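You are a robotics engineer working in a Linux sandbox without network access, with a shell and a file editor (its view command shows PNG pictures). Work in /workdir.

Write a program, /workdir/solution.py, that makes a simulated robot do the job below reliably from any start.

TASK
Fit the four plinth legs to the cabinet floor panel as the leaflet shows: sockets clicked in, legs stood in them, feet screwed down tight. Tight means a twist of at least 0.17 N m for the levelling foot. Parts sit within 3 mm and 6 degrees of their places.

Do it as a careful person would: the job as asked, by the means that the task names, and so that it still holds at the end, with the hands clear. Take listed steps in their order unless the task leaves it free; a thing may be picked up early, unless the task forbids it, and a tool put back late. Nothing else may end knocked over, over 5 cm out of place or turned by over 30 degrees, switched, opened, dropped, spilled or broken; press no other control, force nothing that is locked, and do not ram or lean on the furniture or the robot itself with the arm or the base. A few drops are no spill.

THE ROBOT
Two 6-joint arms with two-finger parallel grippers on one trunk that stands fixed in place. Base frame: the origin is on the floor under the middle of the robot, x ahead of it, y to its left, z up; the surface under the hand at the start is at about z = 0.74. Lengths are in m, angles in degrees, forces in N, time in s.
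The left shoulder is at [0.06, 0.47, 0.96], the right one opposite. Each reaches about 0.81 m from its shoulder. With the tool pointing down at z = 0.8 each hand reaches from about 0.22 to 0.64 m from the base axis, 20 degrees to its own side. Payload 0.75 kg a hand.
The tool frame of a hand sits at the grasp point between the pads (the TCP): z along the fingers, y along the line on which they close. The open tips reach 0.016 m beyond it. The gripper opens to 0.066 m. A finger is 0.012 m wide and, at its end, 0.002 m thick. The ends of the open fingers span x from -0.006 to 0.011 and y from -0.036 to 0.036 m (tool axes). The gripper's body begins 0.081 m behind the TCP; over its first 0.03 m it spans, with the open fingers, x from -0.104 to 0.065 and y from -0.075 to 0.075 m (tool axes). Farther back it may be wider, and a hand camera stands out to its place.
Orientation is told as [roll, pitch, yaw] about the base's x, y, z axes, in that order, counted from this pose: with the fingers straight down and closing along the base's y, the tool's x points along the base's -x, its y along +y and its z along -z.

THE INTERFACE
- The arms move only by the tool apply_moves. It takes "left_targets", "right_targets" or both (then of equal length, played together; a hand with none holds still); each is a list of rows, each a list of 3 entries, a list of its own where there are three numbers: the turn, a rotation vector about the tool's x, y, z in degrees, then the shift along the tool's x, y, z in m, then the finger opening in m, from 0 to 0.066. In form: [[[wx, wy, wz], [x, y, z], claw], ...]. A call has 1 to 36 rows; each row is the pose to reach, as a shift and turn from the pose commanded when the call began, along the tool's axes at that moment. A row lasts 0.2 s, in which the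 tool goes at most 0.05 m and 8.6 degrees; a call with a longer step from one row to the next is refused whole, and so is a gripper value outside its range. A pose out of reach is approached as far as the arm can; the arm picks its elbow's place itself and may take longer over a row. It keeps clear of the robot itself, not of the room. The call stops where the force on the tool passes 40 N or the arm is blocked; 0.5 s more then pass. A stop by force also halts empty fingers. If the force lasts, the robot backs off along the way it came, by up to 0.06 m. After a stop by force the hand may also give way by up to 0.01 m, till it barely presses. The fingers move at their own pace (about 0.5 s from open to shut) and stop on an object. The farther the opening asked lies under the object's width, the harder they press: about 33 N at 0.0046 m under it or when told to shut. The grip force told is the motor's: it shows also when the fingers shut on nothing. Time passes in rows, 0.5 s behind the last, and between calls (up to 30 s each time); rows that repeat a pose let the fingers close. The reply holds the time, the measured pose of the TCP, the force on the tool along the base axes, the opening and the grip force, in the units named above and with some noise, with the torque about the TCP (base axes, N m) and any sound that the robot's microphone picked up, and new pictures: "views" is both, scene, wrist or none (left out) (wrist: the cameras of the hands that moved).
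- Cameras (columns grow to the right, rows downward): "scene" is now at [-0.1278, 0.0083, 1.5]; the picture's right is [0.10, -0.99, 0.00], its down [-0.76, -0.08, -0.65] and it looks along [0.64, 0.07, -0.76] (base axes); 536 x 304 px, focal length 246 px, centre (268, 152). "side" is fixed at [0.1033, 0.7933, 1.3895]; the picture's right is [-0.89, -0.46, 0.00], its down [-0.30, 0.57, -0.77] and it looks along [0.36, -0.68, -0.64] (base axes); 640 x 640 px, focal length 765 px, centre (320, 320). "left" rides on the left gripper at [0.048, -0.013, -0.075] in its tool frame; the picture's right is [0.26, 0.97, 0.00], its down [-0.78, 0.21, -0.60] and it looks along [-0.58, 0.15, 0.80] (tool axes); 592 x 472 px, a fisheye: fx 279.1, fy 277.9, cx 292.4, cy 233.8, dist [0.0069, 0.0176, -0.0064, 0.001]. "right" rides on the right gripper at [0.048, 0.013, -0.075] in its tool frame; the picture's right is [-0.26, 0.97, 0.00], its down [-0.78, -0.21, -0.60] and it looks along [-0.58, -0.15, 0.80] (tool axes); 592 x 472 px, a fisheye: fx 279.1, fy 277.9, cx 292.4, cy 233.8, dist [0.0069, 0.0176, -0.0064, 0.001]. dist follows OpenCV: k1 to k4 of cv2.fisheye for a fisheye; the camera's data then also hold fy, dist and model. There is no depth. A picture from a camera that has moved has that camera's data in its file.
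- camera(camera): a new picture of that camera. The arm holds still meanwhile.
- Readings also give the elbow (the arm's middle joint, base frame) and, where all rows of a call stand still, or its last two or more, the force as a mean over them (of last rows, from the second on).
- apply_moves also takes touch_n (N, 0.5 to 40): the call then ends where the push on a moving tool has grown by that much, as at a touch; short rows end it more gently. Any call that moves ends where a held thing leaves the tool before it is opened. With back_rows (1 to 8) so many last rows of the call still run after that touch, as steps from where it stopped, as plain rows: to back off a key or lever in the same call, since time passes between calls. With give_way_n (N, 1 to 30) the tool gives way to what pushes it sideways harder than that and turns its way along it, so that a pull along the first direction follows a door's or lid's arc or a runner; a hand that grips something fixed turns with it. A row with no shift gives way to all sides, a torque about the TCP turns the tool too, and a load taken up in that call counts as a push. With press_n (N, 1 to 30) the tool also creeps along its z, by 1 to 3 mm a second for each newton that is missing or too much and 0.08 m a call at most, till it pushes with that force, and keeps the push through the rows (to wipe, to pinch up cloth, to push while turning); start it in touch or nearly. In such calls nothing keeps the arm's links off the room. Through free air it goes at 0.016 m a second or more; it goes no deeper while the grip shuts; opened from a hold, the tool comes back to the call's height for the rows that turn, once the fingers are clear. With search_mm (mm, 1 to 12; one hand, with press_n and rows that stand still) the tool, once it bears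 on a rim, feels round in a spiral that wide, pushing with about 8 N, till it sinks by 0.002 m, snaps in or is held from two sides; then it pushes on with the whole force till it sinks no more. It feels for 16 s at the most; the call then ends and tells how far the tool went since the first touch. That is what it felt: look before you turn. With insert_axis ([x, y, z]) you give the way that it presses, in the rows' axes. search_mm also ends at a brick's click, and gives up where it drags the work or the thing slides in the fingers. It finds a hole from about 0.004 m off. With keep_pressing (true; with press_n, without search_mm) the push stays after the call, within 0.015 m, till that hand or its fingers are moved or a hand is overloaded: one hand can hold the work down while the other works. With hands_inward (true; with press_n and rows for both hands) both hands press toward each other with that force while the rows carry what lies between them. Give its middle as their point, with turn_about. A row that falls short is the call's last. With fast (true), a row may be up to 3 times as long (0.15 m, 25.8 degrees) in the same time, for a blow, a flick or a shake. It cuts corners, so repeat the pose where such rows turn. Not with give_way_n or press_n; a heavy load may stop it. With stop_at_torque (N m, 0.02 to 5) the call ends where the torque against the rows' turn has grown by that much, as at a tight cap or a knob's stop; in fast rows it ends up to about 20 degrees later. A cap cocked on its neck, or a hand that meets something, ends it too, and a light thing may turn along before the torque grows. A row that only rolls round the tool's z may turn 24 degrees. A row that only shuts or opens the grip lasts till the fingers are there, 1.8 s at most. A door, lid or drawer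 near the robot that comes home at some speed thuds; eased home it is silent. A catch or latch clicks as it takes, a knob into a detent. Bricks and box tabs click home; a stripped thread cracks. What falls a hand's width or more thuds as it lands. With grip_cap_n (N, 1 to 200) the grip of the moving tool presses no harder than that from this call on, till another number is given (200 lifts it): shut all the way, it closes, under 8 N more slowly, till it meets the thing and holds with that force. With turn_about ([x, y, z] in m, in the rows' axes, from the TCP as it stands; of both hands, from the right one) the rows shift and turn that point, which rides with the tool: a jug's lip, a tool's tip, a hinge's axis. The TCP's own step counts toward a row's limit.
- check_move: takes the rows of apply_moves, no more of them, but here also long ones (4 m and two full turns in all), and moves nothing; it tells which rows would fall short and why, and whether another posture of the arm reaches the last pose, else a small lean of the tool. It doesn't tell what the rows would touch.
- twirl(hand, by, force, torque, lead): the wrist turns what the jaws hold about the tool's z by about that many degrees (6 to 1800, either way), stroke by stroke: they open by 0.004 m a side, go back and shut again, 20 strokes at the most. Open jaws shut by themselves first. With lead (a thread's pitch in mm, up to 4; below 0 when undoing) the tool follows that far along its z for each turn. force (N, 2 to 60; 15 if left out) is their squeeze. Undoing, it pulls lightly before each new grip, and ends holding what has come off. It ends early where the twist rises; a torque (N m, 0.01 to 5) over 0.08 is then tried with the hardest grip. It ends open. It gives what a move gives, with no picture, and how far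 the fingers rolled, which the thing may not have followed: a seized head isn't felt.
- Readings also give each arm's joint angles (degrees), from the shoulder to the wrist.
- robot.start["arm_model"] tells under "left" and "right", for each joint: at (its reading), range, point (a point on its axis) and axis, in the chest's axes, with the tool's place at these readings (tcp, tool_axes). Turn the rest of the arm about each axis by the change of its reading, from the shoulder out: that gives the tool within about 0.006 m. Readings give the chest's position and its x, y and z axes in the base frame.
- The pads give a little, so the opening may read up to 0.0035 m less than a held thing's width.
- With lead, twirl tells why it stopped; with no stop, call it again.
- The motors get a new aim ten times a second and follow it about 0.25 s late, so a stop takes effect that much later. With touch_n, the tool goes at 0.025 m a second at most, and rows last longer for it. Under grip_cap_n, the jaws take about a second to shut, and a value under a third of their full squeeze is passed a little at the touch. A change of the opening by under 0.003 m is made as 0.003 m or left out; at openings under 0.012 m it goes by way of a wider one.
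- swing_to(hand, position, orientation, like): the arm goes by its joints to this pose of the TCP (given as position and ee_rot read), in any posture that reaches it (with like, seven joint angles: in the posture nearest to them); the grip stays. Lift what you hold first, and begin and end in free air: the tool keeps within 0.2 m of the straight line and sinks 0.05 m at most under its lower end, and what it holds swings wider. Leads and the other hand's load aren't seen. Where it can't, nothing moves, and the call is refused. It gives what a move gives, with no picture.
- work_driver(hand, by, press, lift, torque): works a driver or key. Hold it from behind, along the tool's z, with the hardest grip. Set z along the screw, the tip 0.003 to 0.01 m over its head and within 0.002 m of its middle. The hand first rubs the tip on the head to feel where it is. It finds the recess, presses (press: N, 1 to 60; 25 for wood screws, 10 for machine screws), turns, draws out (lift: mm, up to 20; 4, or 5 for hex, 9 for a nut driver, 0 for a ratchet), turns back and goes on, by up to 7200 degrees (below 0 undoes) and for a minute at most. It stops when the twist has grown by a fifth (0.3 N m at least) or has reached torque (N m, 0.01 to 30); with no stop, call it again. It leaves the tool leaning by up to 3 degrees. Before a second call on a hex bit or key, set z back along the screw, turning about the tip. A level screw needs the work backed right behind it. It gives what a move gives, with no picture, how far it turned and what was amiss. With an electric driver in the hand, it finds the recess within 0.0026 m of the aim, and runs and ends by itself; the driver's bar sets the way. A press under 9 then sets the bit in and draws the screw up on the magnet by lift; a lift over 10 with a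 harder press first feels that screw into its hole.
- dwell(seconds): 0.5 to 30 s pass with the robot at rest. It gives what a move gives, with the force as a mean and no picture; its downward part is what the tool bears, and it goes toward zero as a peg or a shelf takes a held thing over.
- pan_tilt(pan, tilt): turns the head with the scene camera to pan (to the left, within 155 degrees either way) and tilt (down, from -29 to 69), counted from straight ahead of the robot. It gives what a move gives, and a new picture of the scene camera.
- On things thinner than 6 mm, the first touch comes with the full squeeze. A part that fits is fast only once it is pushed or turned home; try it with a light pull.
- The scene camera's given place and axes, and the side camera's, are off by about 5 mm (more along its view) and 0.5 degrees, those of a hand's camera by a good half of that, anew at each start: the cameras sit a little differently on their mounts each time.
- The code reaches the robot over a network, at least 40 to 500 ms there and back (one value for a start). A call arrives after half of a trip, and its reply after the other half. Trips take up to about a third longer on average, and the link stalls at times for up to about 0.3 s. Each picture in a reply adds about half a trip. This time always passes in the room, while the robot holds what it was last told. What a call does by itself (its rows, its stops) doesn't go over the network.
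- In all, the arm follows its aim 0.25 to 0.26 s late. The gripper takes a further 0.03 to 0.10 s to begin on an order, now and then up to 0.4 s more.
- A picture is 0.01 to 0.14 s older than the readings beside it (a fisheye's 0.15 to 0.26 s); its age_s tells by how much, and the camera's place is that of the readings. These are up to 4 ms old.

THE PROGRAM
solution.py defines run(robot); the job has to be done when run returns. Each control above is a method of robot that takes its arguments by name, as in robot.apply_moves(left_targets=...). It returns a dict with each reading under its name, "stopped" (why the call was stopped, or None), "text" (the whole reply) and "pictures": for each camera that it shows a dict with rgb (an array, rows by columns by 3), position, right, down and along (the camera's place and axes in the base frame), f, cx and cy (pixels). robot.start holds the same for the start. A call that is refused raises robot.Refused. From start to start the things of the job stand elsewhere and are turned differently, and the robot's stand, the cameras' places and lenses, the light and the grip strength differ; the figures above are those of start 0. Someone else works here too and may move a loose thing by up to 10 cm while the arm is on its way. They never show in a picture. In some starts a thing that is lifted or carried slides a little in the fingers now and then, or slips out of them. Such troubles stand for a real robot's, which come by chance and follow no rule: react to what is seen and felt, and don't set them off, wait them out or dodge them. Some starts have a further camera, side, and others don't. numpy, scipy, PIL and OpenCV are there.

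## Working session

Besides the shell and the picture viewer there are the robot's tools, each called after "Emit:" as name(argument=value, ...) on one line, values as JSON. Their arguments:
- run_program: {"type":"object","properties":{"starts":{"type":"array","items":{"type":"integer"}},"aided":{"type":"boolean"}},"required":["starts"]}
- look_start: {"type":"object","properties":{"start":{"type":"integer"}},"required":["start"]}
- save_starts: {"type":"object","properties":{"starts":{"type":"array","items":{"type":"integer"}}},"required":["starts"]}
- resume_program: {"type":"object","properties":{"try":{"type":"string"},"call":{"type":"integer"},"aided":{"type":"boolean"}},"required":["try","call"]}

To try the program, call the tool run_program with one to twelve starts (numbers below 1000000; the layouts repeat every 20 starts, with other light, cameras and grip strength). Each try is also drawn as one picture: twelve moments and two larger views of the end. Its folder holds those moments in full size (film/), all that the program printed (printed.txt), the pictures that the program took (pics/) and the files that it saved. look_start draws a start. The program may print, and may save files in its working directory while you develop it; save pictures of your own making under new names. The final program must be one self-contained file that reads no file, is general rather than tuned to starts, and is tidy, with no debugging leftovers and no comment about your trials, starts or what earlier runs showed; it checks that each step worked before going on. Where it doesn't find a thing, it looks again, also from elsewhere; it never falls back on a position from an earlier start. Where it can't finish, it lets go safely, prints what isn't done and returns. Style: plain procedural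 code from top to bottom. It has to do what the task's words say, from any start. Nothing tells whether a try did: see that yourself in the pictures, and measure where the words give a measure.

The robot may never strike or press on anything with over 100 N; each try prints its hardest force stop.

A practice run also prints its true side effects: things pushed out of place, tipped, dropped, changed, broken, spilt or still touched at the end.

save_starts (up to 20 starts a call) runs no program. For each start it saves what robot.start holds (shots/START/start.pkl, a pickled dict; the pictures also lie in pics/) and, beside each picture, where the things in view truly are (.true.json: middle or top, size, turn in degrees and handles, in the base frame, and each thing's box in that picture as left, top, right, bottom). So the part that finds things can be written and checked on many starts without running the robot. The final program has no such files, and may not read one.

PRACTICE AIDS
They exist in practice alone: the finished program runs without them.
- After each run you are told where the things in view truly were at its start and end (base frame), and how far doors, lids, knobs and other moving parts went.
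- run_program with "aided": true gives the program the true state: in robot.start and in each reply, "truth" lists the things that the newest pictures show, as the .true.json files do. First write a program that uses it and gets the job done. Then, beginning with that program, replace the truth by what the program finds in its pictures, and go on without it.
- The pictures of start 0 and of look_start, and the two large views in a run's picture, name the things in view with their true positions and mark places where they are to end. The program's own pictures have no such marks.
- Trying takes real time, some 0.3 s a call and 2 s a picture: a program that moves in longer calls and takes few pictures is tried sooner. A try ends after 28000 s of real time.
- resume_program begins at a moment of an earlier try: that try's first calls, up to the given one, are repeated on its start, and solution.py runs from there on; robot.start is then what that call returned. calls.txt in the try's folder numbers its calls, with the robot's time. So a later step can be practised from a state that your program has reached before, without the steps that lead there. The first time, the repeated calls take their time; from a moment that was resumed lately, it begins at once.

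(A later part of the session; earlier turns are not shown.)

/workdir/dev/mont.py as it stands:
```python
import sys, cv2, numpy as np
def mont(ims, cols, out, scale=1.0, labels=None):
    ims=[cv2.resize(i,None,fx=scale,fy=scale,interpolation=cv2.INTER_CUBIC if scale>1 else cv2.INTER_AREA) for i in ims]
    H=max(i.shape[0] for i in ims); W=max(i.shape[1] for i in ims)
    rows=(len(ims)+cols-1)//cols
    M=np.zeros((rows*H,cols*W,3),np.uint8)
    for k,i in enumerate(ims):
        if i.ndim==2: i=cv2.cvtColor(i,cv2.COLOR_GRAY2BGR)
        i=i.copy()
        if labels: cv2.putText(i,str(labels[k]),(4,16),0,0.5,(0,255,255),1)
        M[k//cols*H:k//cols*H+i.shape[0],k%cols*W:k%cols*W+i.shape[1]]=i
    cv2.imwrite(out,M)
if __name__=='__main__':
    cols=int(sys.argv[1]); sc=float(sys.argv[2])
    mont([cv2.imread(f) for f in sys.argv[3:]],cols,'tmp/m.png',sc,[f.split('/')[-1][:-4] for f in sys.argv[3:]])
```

Emit:
run_program(starts=[3,13], aided=true)

```text
start 3: the program ran to its end; ended at 1090 s after 459 calls; force stops 0; side effects: none; picture: runs/010_start3/film.png
truly, at the start (base frame, m): cabinet floor panel middle [0.463, 0.045, 0.749], turned -94.0 degrees; plinth leg middle [0.553, 0.471, 0.796], turned -78.0 degrees; plinth leg middle [0.59, -0.283, 0.796], turned -83.0 degrees; plinth leg middle [0.569, 0.391, 0.796], turned -78.0 degrees; plinth leg middle [0.6, -0.364, 0.796], turned -83.0 degrees; leg socket middle [0.386, 0.436, 0.776], turned -78.0 degrees; levelling foot middle [0.469, 0.453, 0.764], turned -78.0 degrees; leg socket middle [0.421, -0.303, 0.776], turned -83.0 degrees; levelling foot middle [0.506, -0.293, 0.764], turned -83.0 degrees; leg socket middle [0.403, 0.355, 0.776], turned -78.0 degrees;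 levelling foot middle [0.486, 0.373, 0.764], turned -78.0 degrees; leg socket middle [0.431, -0.384, 0.776], turned -83.0 degrees; levelling foot middle [0.515, -0.374, 0.764], turned -83.0 degrees; parts rack middle [0.478, 0.413, 0.754], turned -78.0 degrees; parts rack middle [0.51, -0.333, 0.754], turned -83.0 degrees
truly, at the end (base frame, m): cabinet floor panel middle [0.389, -0.012, 0.749], turned -102.0 degrees; plinth leg middle [0.343, 0.157, 0.816], turned -102.0 degrees; plinth leg middle [0.436, -0.181, 0.816], turned -103.0 degrees; plinth leg middle [0.503, 0.121, 0.817], turned -102.0 degrees; plinth leg middle [0.276, -0.145, 0.816], turned -102.0 degrees; leg socket middle [0.503, 0.122, 0.768], turned -102.0 degrees; levelling foot middle [0.343, 0.157, 0.871], turned -20.0 degrees; leg socket middle [0.276, -0.146, 0.767], turned -102.0 degrees; levelling foot middle [0.512, -0.176, 0.759], turned -122.0 degrees; leg socket middle [0.343, 0.157, 0.767], turned -102.0 degrees; levelling foot middle [0.503, 0.121, 0.866], turned -72.0 degrees; leg socket middle [0.436, -0.181, 0.767], turned -102.0 degrees; levelling foot middle [0.327, -0.141, 0.777], turned -143.0 degrees; parts rack middle [0.467, 0.415, 0.754], turned -78.0 degrees; parts rack middle [0.502, -0.335, 0.754], turned -83.0 degrees
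 0.82 2 trim [-0.4 -0.7 -2.8] 
 390 -    truth levelling foot [0.343, 0.156, 0.871] -20.00 0 [0.853, 0.89]
 393 R take foot 1 (1, -1) [-0.0 -0.0 -15.0]
 397 R  search rack <513.7 -340.6 768.0 yaw 6.2 lean 0.0> 0.85 0.89
 397 R  find rack <512.6 -340.3 768.0 yaw 5.8 lean 0.0> 124 1.00 1 trim [0.3 -0.1 1.5] 
 399 R  find rack <512.5 -340.9 768.0 yaw 5.9 lean 0.0> 104 0.97 1 trim [0.2 -0.0 0.7] 
 403 R  grasped [0.4 -0.1 1.0] [-0.1 0.1 -0.5] 50.40
 407 R  held foot [0.1 -0.2 -0.2] [-0.1 -0.1 0.2] 45 0.82 
 411 R  held foot [0.0 -0.0 -0.1] [-0.1 0.1 0.2] 52 0.95 
 411 R  find panel <428.1 7.2 758.0 yaw -5.9 lean 0.0> 61 0.14 2 trim [2.1 -0.6 5.8] FAILED
 413 R  held foot [0.1 -0.0 -0.0] [-0.1 -0.1 0.1] 54 0.96 
 413 R  find panel <427.1 14.0 758.0 yaw -6.7 lean 0.0> 56 0.15 2 trim [2.1 -0.7 4.8] FAILED
 417 R   at <-0.3 -0.0 23.9 yaw -0.0 lean 0.3>
 418 R    move 10 [0.0 0.0 0.0] [6, 3, [0.0, 0.007, 1.0]] -> [494.5 -147.2 835.6] [-0.2 -0.1 10.8] F [0.8 0.8 0.0] g 50.40 
 418 R   at <-2.0 1.6 -50.0 yaw 0.2 lean 0.2>
 419 R twirl [6.9 -24.7 42.7] fingers rolled: 60.0 | strokes: 1 | stopped: the grip shut on nothing
 422 R  find panel <428.5 7.2 758.0 yaw -2.5 lean 0.0> 51 0.16 2 trim [-0.6 -1.8 -1.2] FAILED
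 422 -    truth levelling foot [0.512, -0.176, 0.759] -122.00 55 [0.719, 0.798]
 422 R take foot -1 (-1, -1) [-0.0 -0.0 -15.0]
 427 R  search rack <497.5 -343.9 768.0 yaw 25.9 lean 0.0> 0.99 1.00
 427 R  find rack <496.0 -345.2 768.0 yaw 27.3 lean 0.0> 67 0.96 1 trim [0.1 -0.1 1.9] 
 429 R  find rack <493.2 -347.1 768.0 yaw 32.4 lean 0.0> 70 1.00 1 trim [0.2 -0.2 1.0] 
 435 R  grasped [1.0 1.0 0.9] [-0.2 -0.5 -0.2] 50.00
 439 R  held foot [-0.2 -1.3 -0.5] [0.4 -0.7 -0.7] 46 0.84 
 444 R  held foot [-0.1 -0.0 0.1] [0.2 0.2 -0.8] 51 0.93 
 444 R  find panel <428.6 -0.1 758.0 yaw -4.2 lean 0.0> 112 0.20 2 trim [0.8 -0.4 -0.8] FAILED
 447 R  held foot [-0.0 -0.0 0.0] [0.0 0.0 -0.6] 49 0.89 
 447 R  find panel <427.6 9.1 758.0 yaw -5.0 lean 0.0> 96 0.17 2 trim [1.4 -0.3 2.9] FAILED
 451 R   at <-1.4 -0.2 24.4 yaw -0.3 lean 0.5>
 452 R    move 10 [0.0 0.0 0.0] [6, 3, [-0.017, -0.006, 1.0]] -> [329.6 -135.5 830.8] [0.2 1.5 8.6] F [0.3 0.0 -0.3] g 50.00 
 452 R   at <-3.6 1.4 -54.9 yaw 0.3 lean 0.5>
 453 R twirl [-9.7 -1.6 34.7] fingers rolled: 38.0 | strokes: 1 | stopped: the grip shut on nothing
 456 R  find panel <418.7 2.0 758.0 yaw -5.0 lean 0.0> 70 0.12 2 trim [-0.0 -0.8 1.7] FAILED
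 456 -    truth levelling foot [0.327, -0.141, 0.777] -143.00 0 [0.758, 0.795]

start 13: the program ran to its end; ended at 954 s after 493 calls; force stops 0; side effects: cl leg0 on the floor; cl leg3 on the floor; cl foot3 on the floor; picture: runs/010_start13/film.png
truly, at the start (base frame, m): cabinet floor panel middle [0.542, 0.037, 0.749], turned -93.0 degrees; plinth leg middle [0.562, 0.406, 0.796], turned -105.0 degrees; plinth leg middle [0.589, -0.25, 0.796], turned -78.0 degrees; plinth leg middle [0.541, 0.327, 0.796], turned -105.0 degrees; plinth leg middle [0.606, -0.33, 0.796], turned -78.0 degrees; leg socket middle [0.398, 0.45, 0.776], turned -105.0 degrees; levelling foot middle [0.48, 0.428, 0.764], turned -105.0 degrees; leg socket middle [0.423, -0.286, 0.776], turned -78.0 degrees; levelling foot middle [0.506, -0.268, 0.764], turned -78.0 degrees; leg socket middle [0.377, 0.371, 0.776], turned -105.0 degrees; levelling foot middle [0.459, 0.349, 0.764], turned -105.0 degrees; leg socket middle [0.44, -0.366, 0.776], turned -78.0 degrees; levelling foot middle [0.523, -0.348, 0.764], turned -78.0 degrees; parts rack middle [0.47, 0.389, 0.754], turned -105.0 degrees; parts rack middle [0.514, -0.308, 0.754], turned -78.0 degrees
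truly, at the end (base frame, m): cabinet floor panel middle [0.477, 0.033, 0.749], turned -94.0 degrees; plinth leg middle [-0.127, 1.505, 0.017], turned 125.0 degrees; plinth leg middle [0.576, -0.074, 0.775], turned -12.0 degrees; plinth leg middle [0.478, 0.274, 0.771], turned -101.0 degrees; plinth leg middle [-0.002, -0.466, 0.019], turned -34.0 degrees; leg socket middle [0.526, 0.262, 0.776], turned -99.0 degrees; levelling foot middle [0.339, 0.208, 0.762], turned 90.0 degrees; leg socket middle [0.271, -0.103, 0.764], turned 177.0 degrees; levelling foot middle [0.513, -0.13, 0.793], turned 159.0 degrees; leg socket middle [0.301, 0.167, 0.764], turned -13.0 degrees; levelling foot middle [0.422, 0.289, 0.766], turned -104.0 degrees; leg socket middle [0.511, -0.129, 0.777], turned -96.0 degrees; levelling foot middle [0.027, -0.416, 0.025], turned 161.0 degrees; parts rack middle [0.465, 0.39, 0.754], turned -105.0 degrees; parts rack middle [0.51, -0.309, 0.754], turned -78.0 degrees
 FAILED
 416 -    truth levelling foot [0.339, 0.208, 0.762] 90.00 67 [0.727, 0.797]
 419 R take foot 1 (1, -1) [-0.0 -0.0 -15.0]
 423 R  search rack <506.0 -310.0 768.0 yaw 12.3 lean 0.0> 0.83 0.88
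 423 R  find rack <507.0 -309.8 768.0 yaw 12.0 lean 0.0> 122 1.00 1 trim [0.1 0.0 0.3] 
 425 R  find rack <507.4 -310.0 768.0 yaw 12.2 lean 0.0> 107 0.97 1 trim [0.0 0.0 0.2] 
 431 R  grasped [-0.6 -0.2 0.9] [-0.0 0.1 0.4] 50.20
 435 R  held foot [-1.1 0.2 -0.5] [-0.0 -0.1 -0.1] 52 0.96 
 440 R  held foot [-0.0 -0.0 -0.0] [-0.0 0.1 -0.0] 46 0.85 
 440 R  find panel <425.7 34.7 758.0 yaw -4.4 lean 0.0> 76 0.26 2 trim [-0.2 -0.9 -1.8] FAILED
 445 R  held foot [-0.0 0.0 0.1] [0.0 -0.1 0.0] 46 0.85 
 445 R  find panel <422.1 32.3 758.0 yaw -4.3 lean 0.0> 84 0.29 2 trim [-0.4 -0.3 1.1] FAILED
 449 R   at <-1.1 1.1 25.4 yaw 0.4 lean 0.3>
 450 R    move 10 [0.0 0.0 0.0] [6, 3, [0.0, 0.001, 1.0]] -> [499.0 -123.4 837.6] [0.4 -0.4 11.5] F [0.4 0.3 1.3] g 50.20 
 450 R   at <5.3 2.8 -48.0 yaw 0.4 lean 0.6>
 451 R twirl [-1.8 6.0 30.7] fingers rolled: 130.0 | strokes: 2 | stopped: the grip shut on nothing
 454 R  find panel <427.5 30.2 758.0 yaw -3.7 lean 0.0> 81 0.20 2 trim [-0.6 -0.6 0.8] FAILED
 454 -    truth levelling foot [0.513, -0.13, 0.793] 159.00 0 [0.775, 0.812]
 454 R take foot -1 (-1, -1) [-0.0 -0.0 -15.0]
 459 R  search rack <507.4 -310.0 768.0 yaw 12.2 lean 0.0> 0.99 1.00
 459 R  find rack <506.6 -309.7 768.0 yaw 12.1 lean 0.0> 70 1.00 1 trim [0.1 -0.0 0.5] 
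 461 R  find rack <506.5 -309.7 768.0 yaw 12.3 lean 0.0> 70 1.00 1 trim [0.1 -0.0 0.2] 
 467 R  grasped [1.5 -0.9 2.4] [0.0 -0.2 0.0] 50.20
 471 R  held foot [-0.1 0.4 -0.3] [-0.0 -0.1 0.0] 45 0.83 
 476 R  held foot [0.0 -0.0 0.1] [0.0 -0.1 -0.0] 46 0.85 
 476 R  find panel <425.8 38.8 758.0 yaw -4.5 lean 0.0> 122 0.25 2 trim [0.4 0.5 0.1] FAILED
 481 R  held foot [-0.0 -0.0 0.0] [-0.0 0.2 -0.0] 49 0.91 
 481 R  find panel <426.4 41.7 758.0 yaw -4.2 lean 0.0> 130 0.27 2 trim [0.9 0.1 -4.6] FAILED
 485 R   at <0.6 -1.5 25.5 yaw -0.0 lean 0.1>
 486 R    move 10 [0.0 0.0 0.0] [6, 3, [-0.006, -0.0, 1.0]] -> [331.0 -116.4 901.4] [-0.2 0.1 10.8] F [-0.8 -2.2 4.2] g 50.20 the right tool went since the first touch: [-0.0019, 0.0001, -0.0001]
 486 R   at <-0.2 -0.4 17.0 yaw -0.0 lean 0.3>
 487 R twirl [-1.9 5.8 29.8] heard: thud, thud, thud, thud | fingers rolled: 290.0 | strokes: 3 | stopped: the grip shut on nothing
 490 R  find panel <428.3 34.6 758.0 yaw -4.2 lean 0.0> 192 0.17 2 trim [0.1 0.1 -0.0] FAILED
```

```bash
cd /workdir; sed 's/ lean 0.0>/>/; s/ 758.0//; s/ 768.0//' runs/010_start13/printed.txt | cut -c1-230 | head -64
```

```text
   3 - survey panel <544.0 40.0 yaw -3.5> 0.69
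   3 - survey rack <464.0 388.0 yaw -15.0> 0.77
   3 - survey rack <512.0 -304.0 yaw 11.2> 0.76
   5 L mount [2.2 3.7 -2.7] [0.1 0.1 -0.3] 0.96
   5 L cal 0.43 272 1.00 [-0.0 0.0 0.0 -0.1 1.8 -0.9 0.1] <531.6 25.5 yaw -7.6> 0.12
   8 L cal 0.43 285 1.00 [0.0 0.0 0.0 -0.1 1.8 -0.8 0.8] <532.9 27.4 yaw -6.9> 0.65
  11 L cal 0.43 176 1.00 [0.0 0.0 0.0 -0.1 1.8 -0.9 3.2] <539.2 30.2 yaw -4.5> 0.64
  14 L cal 0.43 220 1.00 [0.0 0.0 0.0 -0.2 1.8 -0.9 3.3] <539.5 30.4 yaw -4.4> 0.59
  17 L cal 0.43 190 1.00 [0.0 0.0 0.0 -0.2 1.8 -0.9 3.4] <539.9 30.4 yaw -4.3> 0.48
  17 L take socket -1 (-1, 1) [0.0 -0.0 0.0]
  22 L  search rack <473.0 382.0 yaw -15.0> 0.86 0.95
  22 L  find rack <470.8 382.4 yaw -15.8> 490 0.91 1 trim [-0.3 0.3 0.8] 
  24 L  find rack <470.6 382.5 yaw -15.8> 455 0.88 2 trim [-0.3 0.2 0.3] 
  28 L  grasped [0.5 0.9 2.0] [0.0 0.0 -0.4] 35.80
  32 L  held socket [-0.1 -0.7 -0.1] [0.1 0.3 0.2] 54 0.86 
  37 L  held socket [-0.0 0.0 0.1] [0.1 0.1 0.1] 59 0.94 
  37 L  find panel <539.2 30.2 yaw -4.3> 151 1.00 1 trim [-0.1 0.0 0.0] 
  40 L  held socket [0.0 -0.0 -0.0] [-0.0 -0.0 0.1] 59 0.94 
  40 L  find panel <539.6 29.9 yaw -4.2> 143 1.00 1 trim [-0.1 -0.0 -0.6] 
  44 L   at <1.1 -1.1 15.8 yaw -0.2 lean 0.5>
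  45 L    move 10 [0.0 0.0 0.0] [25, 3, [0.007, -0.003, 1.0]] -> [469.3 191.3 780.4] [-0.1 -0.9 -5.5] F [-2.6 0.6 7.0] g 35.80 the left tool went since the first touch: [-0.0004, 0.0004, 0.0]
  45 L   at <0.9 0.8 0.5 yaw -1.3 lean 0.5>
  48 L  find panel <541.2 31.3 yaw -4.2> 262 0.89 2 trim [0.1 -0.4 -1.3] 
  48 -    truth leg socket [0.469, 0.196, 0.768] -94.00 0 [0.748, 0.787]
  54 R mount [0.4 0.6 -0.7] [-0.1 -0.2 -0.3] 0.88
  54 R cal 0.37 260 1.00 [-0.0 -0.0 -0.0 0.1 -0.6 1.3 0.0] <533.0 37.3 yaw -1.1> 0.12
  57 R cal 0.37 274 1.00 [0.0 -0.0 0.0 0.1 -0.5 1.3 0.5] <533.4 37.1 yaw -1.5> 0.30
  59 R cal 0.37 183 1.00 [0.0 -0.1 -0.0 0.2 -0.5 1.2 2.1] <537.2 34.6 yaw -3.2> 0.45
  62 R cal 0.37 218 1.00 [-0.0 -0.1 -0.0 0.2 -0.4 1.3 2.1] <537.0 34.7 yaw -3.2> 0.49
  65 R cal 0.37 186 1.00 [0.0 -0.1 0.0 0.2 -0.4 1.3 2.2] <537.0 34.9 yaw -3.2> 0.53
  65 R take socket 1 (-1, -1) [0.0 -0.0 0.0]
  71 R  search rack <509.0 -310.0 yaw 11.2> 0.83 0.94
  71 R  find rack <508.4 -309.2 yaw 12.3> 477 0.85 2 trim [0.1 0.1 0.7] 
  74 R  find rack <508.6 -309.3 yaw 12.3> 417 0.81 2 trim [0.1 0.1 0.6] 
  80 R  grasped [0.0 1.2 1.3] [0.0 -0.2 -0.2] 35.80
  84 R  held socket [0.1 -1.4 -0.5] [-0.1 0.4 0.1] 53 0.82 
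  89 R  held socket [0.0 -0.0 -0.0] [0.0 0.0 0.1] 63 0.97 
  89 R  find panel <535.8 35.1 yaw -3.2> 148 1.00 1 trim [-0.0 0.2 0.4] 
  91 R  held socket [-0.0 0.0 0.0] [-0.0 0.0 -0.0] 59 0.91 
  91 R  find panel <536.1 35.2 yaw -3.2> 145 1.00 1 trim [0.1 0.1 0.3] 
  95 R   at <0.5 0.0 15.2 yaw -0.0 lean 0.2>
  96 R    move 10 [0.0 0.0 0.0] [25, 3, [0.005, 0.001, 1.0]] -> [442.2 -111.7 781.4] [-0.7 -0.7 -3.8] F [-2.6 -8.2 9.8] g 35.80 the right tool went since the first touch: [-0.0042, 0.0023, -0.0001]
  96 R   at <-3.5 2.6 1.2 yaw -0.5 lean 0.7>
  99 R  find panel <536.3 35.5 yaw -4.1> 238 0.81 2 trim [-0.2 -0.2 -1.5] 
  99 -    truth leg socket [0.447, -0.111, 0.768] -96.00 0 [0.748, 0.787]
 102 - pull <-110.0 -15.0 0.0 yaw -0.0>
 106 L  find panel <539.0 32.2 yaw -5.0> 259 0.88 2 trim [0.1 -0.2 -0.7] 
 118 R  find panel <536.5 36.1 yaw -4.1> 262 0.89 2 trim [-0.1 -0.3 -0.8] 
 123 L    move 4 [27.7 -6.1 0.3] [1] -> [450.2 195.5 784.1] [0.1 -0.3 -4.5] F [5.3 -3.9 0.9] g 0.00 
 123 R    move 4 [28.0 -2.3 1.3] [1] -> [428.8 -118.4 785.5] [-0.1 -0.5 -4.7] F [7.1 4.4 2.7] g 0.00 
 124 L    move 5 [30.8 -9.4 -5.1] [1] -> [415.9 193.2 785.1] [0.7 0.8 -4.9] F [5.1 -2.3 -1.1] g 0.00 
 124 R    move 5 [37.6 0.4 -4.1] [1] -> [389.8 -119.6 785.2] [-0.4 0.2 -4.3] F [6.1 3.6 1.5] g 0.00 
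 125 L    move 4 [24.5 -7.7 -3.6] [1] -> [392.7 191.2 793.1] [-0.2 -0.4 -4.7] F [4.3 -1.5 1.2] g 0.00 
 125 R    move 4 [26.4 0.5 -3.8] [1] -> [367.0 -117.9 791.5] [-0.0 -0.1 -4.3] F [6.4 4.3 2.9] g 0.00 
 126 L    move 4 [29.0 -8.0 3.9] [1] -> [366.1 187.1 793.9] [-0.5 -0.6 -5.0] F [3.6 -1.1 6.0] g 0.00 
 126 R    move 4 [31.1 -3.3 2.1] [1] -> [334.7 -116.1 793.2] [0.3 -0.4 -3.4] F [3.8 2.0 6.6] g 0.00 
 127 L    move 1 [3.4 0.3 4.8] [1] -> [365.6 187.0 793.7] [-0.3 -0.7 -4.7] F [2.4 0.8 8.4] g 0.00 
 127 R    move 1 [-1.1 -3.9 4.1] [1] -> [334.6 -116.1 793.1] [0.5 -0.5 -3.6] F [3.6 1.5 7.7] g 0.00 
 128 L    move 1 [2.9 0.5 4.7] [1] -> [365.3 187.0 793.7] [-0.3 -0.7 -4.8] F [3.8 2.2 12.9] g 0.00 
 128 R    move 1 [-1.2 -3.9 4.0] [1] -> [334.6 -116.2 793.1] [0.6 -0.4 -3.8] F [3.2 3.3 11.5] g 0.00 
 129 L    move 1 [-5.9 1.0 0.1] [1] -> [365.5 187.0 793.7] [-0.3 -0.3 -5.0] F [-0.6 5.3 16.3] g 0.00 
 129 R    move 1 [-6.0 0.2 0.1] [1] -> [334.9 -116.3 793.1] [0.6 -0.2 -3.9] F [-0.2 -0.7 12.4] g 0.00 
 130 L    move 4 [-0.0 1.6 -70.0] [1] -> [355.3 190.3 840.5] [1.6 2.6 -5.3] F [0.1 1.2 -2.1] g 0.00 
 130 R    move 4 [-0.6 2.4 -70.0] [1] -> [329.9 -125.8 838.6] [-2.2 2.4 -4.4] F [-0.4 0.2 -1.8] g 0.00 
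```

```bash
cd /workdir; sed 's/ lean 0.0>/>/; s/ 758.0//; s/ 768.0//' runs/010_start3/printed.txt | grep -v "find rack\|search rack\|grasped" | awk '$1>95 && $1<392' | cut -c1-250 | grep -v "held.* 0\.[89]"
```

```text
  96 - pull <-40.0 -30.0 0.0 yaw -0.0>
  99 L  find panel <478.2 59.9 yaw -2.7> 261 0.87 2 trim [-0.0 0.1 0.5] 
 106 R  find panel <473.2 38.1 yaw -4.8> 259 0.89 2 trim [0.1 0.1 0.3] 
 111 L    move 2 [9.4 -5.5 1.4] [1] -> [402.4 216.7 787.5] [0.2 0.1 -2.2] F [3.9 0.9 3.5] g 0.00 
 111 R    move 2 [9.0 -6.6 -0.8] [1] -> [377.3 -112.9 787.6] [0.6 -0.5 -5.0] F [7.2 5.9 1.6] g 0.00 
 112 L    move 3 [17.1 -11.6 -0.2] [1] -> [389.7 208.0 786.5] [0.1 -0.2 -1.9] F [5.7 0.9 3.4] g 0.00 
 112 R    move 3 [15.9 -11.8 -1.0] [1] -> [363.6 -124.6 790.1] [0.2 -0.4 -5.0] F [6.5 2.9 4.6] g 0.00 
 113 L    move 3 [14.8 -9.9 -1.4] [1] -> [377.3 199.2 788.6] [0.1 -0.2 -2.6] F [5.8 1.5 3.0] g 0.00 
 113 R    move 3 [13.2 -6.5 1.6] [1] -> [351.0 -131.4 790.6] [-0.1 -0.0 -5.0] F [5.9 2.4 5.4] g 0.00 
 114 L    move 2 [12.4 -8.3 0.5] [1] -> [367.9 192.3 789.8] [0.1 -0.1 -2.5] F [5.6 3.6 4.1] g 0.00 
 114 R    move 2 [11.2 -6.1 2.0] [1] -> [341.0 -135.4 790.9] [0.1 -0.1 -4.9] F [6.2 1.6 5.1] g 0.00 
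 115 L    move 1 [2.7 -1.8 1.0] [1] -> [366.2 191.0 790.0] [0.0 -0.1 -2.3] F [5.4 4.4 3.9] g 0.00 
 115 R    move 1 [1.8 -1.1 2.0] [1] -> [339.5 -136.3 790.6] [0.1 -0.2 -5.0] F [7.2 1.4 7.0] g 0.00 
 116 L    move 1 [1.0 -0.6 1.1] [1] -> [365.3 190.5 790.0] [-0.1 0.0 -2.6] F [5.6 5.1 7.9] g 0.00 
 116 R    move 1 [0.4 -0.0 1.6] [1] -> [338.8 -136.2 790.4] [0.2 -0.0 -4.7] F [5.0 -1.0 6.3] g 0.00 
 117 L    move 1 [-6.0 -0.3 -0.4] [1] -> [365.0 190.1 790.0] [-0.2 0.1 -3.0] F [1.5 5.7 2.1] g 0.00 
 117 R    move 1 [-6.0 0.6 -0.2] [1] -> [338.6 -135.6 789.7] [0.0 0.3 -4.1] F [2.6 -2.4 7.2] g 0.00 
 118 L    move 4 [4.5 -2.0 -69.8] [1] -> [353.9 182.2 848.6] [0.8 1.3 -3.8] F [0.0 -0.4 -0.8] g 0.00 
 118 R    move 4 [2.9 -0.5 -69.9] [1] -> [329.7 -138.9 842.2] [-1.9 2.1 -3.8] F [-0.4 -1.2 -1.7] g 0.00 
 118 L  expect <436.9 31.8 yaw -2.7>
 120 L  find panel <432.9 32.6 yaw -2.3> 271 0.87 2 trim [-0.0 0.1 0.2] 
 120 L  stretch 569.19 gap 73.71
 120 R  expect <430.8 11.6 yaw -4.8>
 122 R  find panel <426.7 12.3 yaw -4.4> 262 0.89 2 trim [0.1 0.0 0.4] 
 122 R  stretch 568.76 gap 46.94
 124 L take socket 1 (1, 1) [0.0 -0.0 0.0]
 147 L  find panel <433.0 34.2 yaw -2.2> 29 1.00 1 trim [0.2 0.0 1.9] 
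 150 L  find panel <433.0 34.1 yaw -2.3> 26 1.00 1 trim [0.2 0.0 1.9] 
 154 L   at <-0.6 0.5 12.4 yaw 0.0 lean 0.2>
 155 L    move 10 [0.0 0.0 0.0] [25, 3, [0.003, -0.002, 1.0]] -> [520.7 184.2 783.1] [-0.4 -0.6 -2.6] F [2.5 -1.7 8.1] g 36.00 the left tool went since the first touch: [-0.0004, -0.0001, -0.0001]
 155 L   at <0.7 -1.6 2.5 yaw -0.7 lean 0.7>
 158 L  find panel <438.2 33.0 yaw -1.9> 138 0.79 2 trim [0.4 -0.7 0.3] 
 158 -    truth leg socket [0.509, 0.168, 0.768] -94.00 0 [0.748, 0.787]
 162 R take socket -1 (1, -1) [0.0 -0.0 0.0]
 180 R  find panel <426.6 10.4 yaw -4.4> 32 1.00 1 trim [-0.2 0.3 1.2] 
 185 R  find panel <426.6 10.5 yaw -4.3> 28 1.00 1 trim [-0.2 0.3 1.2] 
 189 R   at <-0.1 1.4 14.7 yaw 0.3 lean 0.2>
 190 R    move 10 [0.0 0.0 0.0] [25, 3, [0.012, -0.003, 1.0]] -> [494.8 -149.0 781.5] [0.3 -0.9 -4.0] F [-0.2 0.0 1.0] g 36.00 the right tool went since the first touch: [-0.0005, -0.0008, -0.0097] | heard: snap | stopped in row 10 (right hand): it s
 190 R   at <-0.1 0.9 0.8 yaw 0.4 lean 0.3>
 193 R  find panel <428.3 13.3 yaw -4.4> 140 0.80 2 trim [0.2 -0.1 0.8] 
 193 -    truth leg socket [0.488, -0.142, 0.767] -93.00 0 [0.747, 0.786]
 196 L take leg -1 (1, 1) [0.0 -15.0 0.0]
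 213 L  held leg [-0.1 1.7 -0.6] [1.0 -0.9 -0.3] 57 0.66 
 218 L  held leg [-0.1 0.1 0.2] [0.0 0.1 -0.0] 60 0.71 
 218 L  find panel <438.0 32.1 yaw -2.0> 144 0.77 2 trim [-0.0 -0.5 1.1] 
 223 L  held leg [0.0 0.0 -0.1] [0.0 -0.1 -0.0] 57 0.67 
 223 L  find panel <438.0 31.8 yaw -2.0> 140 0.79 2 trim [-0.0 -0.5 1.1] 
 227 L   at <-1.1 -1.0 25.3 yaw -0.1 lean 0.3>
 228 L    move 10 [0.0 0.0 0.0] [25, 3, [0.24, -0.022, 0.97]] -> [523.6 183.2 849.1] [0.3 -14.6 -2.1] F [0.7 -0.6 7.0] g 32.40 the left tool went since the first touch: [-0.0015, 0.0007, -0.0003]
 228 L   at <-0.9 -1.1 1.1 yaw 0.0 lean 1.0>
 231 L  find panel <434.7 33.3 yaw -2.2> 222 0.75 2 trim [0.2 -0.1 0.6] 
 231 -    truth plinth leg [0.508, 0.168, 0.817] -94.00 0 [0.764, 0.869]
 231 L take leg 1 (-1, 1) [0.0 -15.0 0.0]
 252 L  held leg [0.0 -0.0 -0.0] [0.1 0.0 0.0] 62 0.71 
 252 L  find panel <433.8 32.8 yaw -2.2> 140 0.75 2 trim [0.1 0.1 0.3] 
 254 L  held leg [0.0 -0.0 -0.0] [0.0 0.0 0.1] 59 0.68 
 254 L  find panel <433.7 32.8 yaw -2.2> 146 0.75 2 trim [0.1 0.1 0.1] 
 258 L   at <0.2 0.4 26.0 yaw -0.5 lean 0.3>
 259 L    move 10 [0.0 0.0 0.0] [25, 3, [0.255, -0.001, 0.967]] -> [357.9 189.9 848.5] [-0.8 -17.3 -2.8] F [-1.4 0.5 5.4] g 32.80 the left tool went since the first touch: [0.0001, -0.0002, -0.02] | stopped in row 10 (left hand): it sank and bears ag
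 259 L   at <3.8 -1.3 -1.2 yaw -1.1 lean 2.6>
 262 L  find panel <433.0 32.4 yaw -2.3> 392 0.77 2 trim [-0.0 0.2 1.3] 
 262 -    truth plinth leg [0.345, 0.178, 0.816] -93.00 0 [0.763, 0.868]
 265 R take leg 1 (1, -1) [0.0 -15.0 0.0]
 278 R  held leg [-0.8 0.4 -0.3] [0.1 -1.1 -0.0] 59 0.67 
 283 R  held leg [-0.2 0.0 0.2] [0.1 0.0 0.0] 61 0.69 
 283 R  find panel <429.3 13.5 yaw -4.4> 147 0.76 2 trim [0.3 -0.2 1.4] 
 286 R  held leg [0.0 0.1 -0.1] [0.0 -0.1 -0.0] 56 0.64 
 286 R  find panel <429.2 13.5 yaw -4.5> 142 0.78 2 trim [0.3 -0.3 1.0] 
 290 R   at <0.1 -1.1 26.3 yaw -0.3 lean 0.1>
 291 R    move 10 [0.0 0.0 0.0] [25, 3, [0.25, -0.005, 0.968]] -> [502.0 -147.4 850.2] [-0.1 -14.9 -3.3] F [-0.9 -1.1 10.5] g 32.80 the right tool went since the first touch: [0.0011, 0.0003, 0.0001]
 291 R   at <2.1 -0.1 -0.1 yaw 1.0 lean 0.4>
 294 R  find panel <428.3 12.8 yaw -4.4> 217 0.73 2 trim [0.2 -0.0 1.8] 
 294 -    truth plinth leg [0.488, -0.142, 0.816] -93.00 0 [0.763, 0.868]
 294 R take leg -1 (-1, -1) [0.0 -15.0 0.0]
 310 R  held leg [-0.3 -1.4 0.1] [-0.8 -0.2 0.2] 48 0.56 
 314 R  held leg [0.2 -0.0 -0.3] [-0.1 -0.4 -0.0] 62 0.73 
 314 R  find panel <430.8 9.4 yaw -4.4> 185 0.77 2 trim [-0.4 -0.6 -0.2] 
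 316 R  held leg [0.0 -0.0 -0.2] [-0.0 -0.2 -0.0] 60 0.71 
 316 R  find panel <431.6 10.5 yaw -4.5> 143 0.72 2 trim [-0.2 -0.7 -0.7] 
 320 R   at <1.6 0.6 27.1 yaw -0.3 lean 0.2>
 321 R    move 10 [0.0 0.0 0.0] [25, 3, [0.248, 0.017, 0.969]] -> [338.3 -136.3 846.6] [-1.6 -14.0 -4.0] F [-3.1 -0.9 10.1] g 32.40 the right tool went since the first touch: [0.0005, 0.0003, 0.0]
 321 R   at <0.0 0.6 -1.6 yaw 0.3 lean 0.3>
 324 R  find panel <427.3 12.9 yaw -4.4> 400 0.76 2 trim [0.3 -0.0 1.6] 
 324 -    truth plinth leg [0.325, -0.131, 0.816] -93.00 0 [0.763, 0.868]
 327 L take foot -1 (1, 1) [-0.0 -0.0 -15.0]
 347 L  find panel <437.2 31.7 yaw -2.0> 150 0.62 2 trim [0.0 -0.4 1.0] FAILED
 350 L  find panel <436.4 31.8 yaw -2.0> 145 0.63 2 trim [0.0 -0.3 0.5] FAILED
 354 L   at <-1.5 0.7 21.7 yaw 0.1 lean 0.3>
 355 L    move 10 [0.0 0.0 0.0] [6, 3, [-0.011, -0.001, 1.0]] -> [517.4 184.2 897.2] [-0.6 0.1 12.8] F [3.5 -1.2 5.7] g 50.00 the left tool went since the first touch: [-0.0016, 0.0008, 0.0]
 355 L   at <-2.0 1.5 11.7 yaw -0.3 lean 0.8>
 356 L twirl [12.0 -4.1 33.2] fingers rolled: 720.0 | strokes: 5
 357 L twirl [5.1 -3.1 42.0] fingers rolled: 239.0 | strokes: 4
 358 L twirl [3.4 -6.0 33.8] fingers rolled: 186.0 | strokes: 4 | stopped: the twist at the wrist rose to the torque asked for
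 361 L  find panel <435.6 32.0 yaw -2.1> 307 0.86 2 trim [-0.1 -0.0 0.2] 
 361 -    truth levelling foot [0.509, 0.168, 0.866] -67.00 0 [0.848, 0.885]
 361 L take foot 1 (-1, 1) [-0.0 -0.0 -15.0]
 374 L  held foot [-0.1 -0.7 -0.3] [0.1 0.3 -0.0] 29 0.52 
 379 L  held foot [0.4 -0.3 -0.3] [-0.1 -0.1 0.0] 30 0.55 
 379 L  find panel <434.5 31.6 yaw -2.2> 210 0.62 2 trim [-0.1 -0.1 -1.8] FAILED
 381 L  held foot [-0.2 0.1 -0.0] [-0.0 0.3 -0.0] 32 0.58 
 381 L  find panel <434.6 32.6 yaw -2.2> 207 0.62 2 trim [0.1 -0.1 -2.1] FAILED
 385 L   at <-0.4 1.2 24.1 yaw 0.2 lean 0.3>
 386 L    move 10 [0.0 0.0 0.0] [6, 3, [0.007, 0.004, 1.0]] -> [358.7 189.4 897.6] [-0.0 -0.2 13.6] F [-5.2 4.7 11.9] g 50.40 the left tool went since the first touch: [0.0011, -0.0003, 0.0]
 386 L   at <0.0 -0.4 11.6 yaw 0.8 lean 0.3>
 387 L twirl [-1.6 -6.4 51.6] fingers rolled: 390.0 | strokes: 3 | stopped: the grip shut on nothing
 390 L  find panel <414.4 -0.8 yaw -10.2> 492 0.82 2 trim [-0.4 -0.7 -2.8] 
 390 -    truth levelling foot [0.343, 0.156, 0.871] -20.00 0 [0.853, 0.89]
```

```bash
cd /workdir; python3 dev/replay.py 010_start3 147 223 347 374
```

```text
(no output)
```

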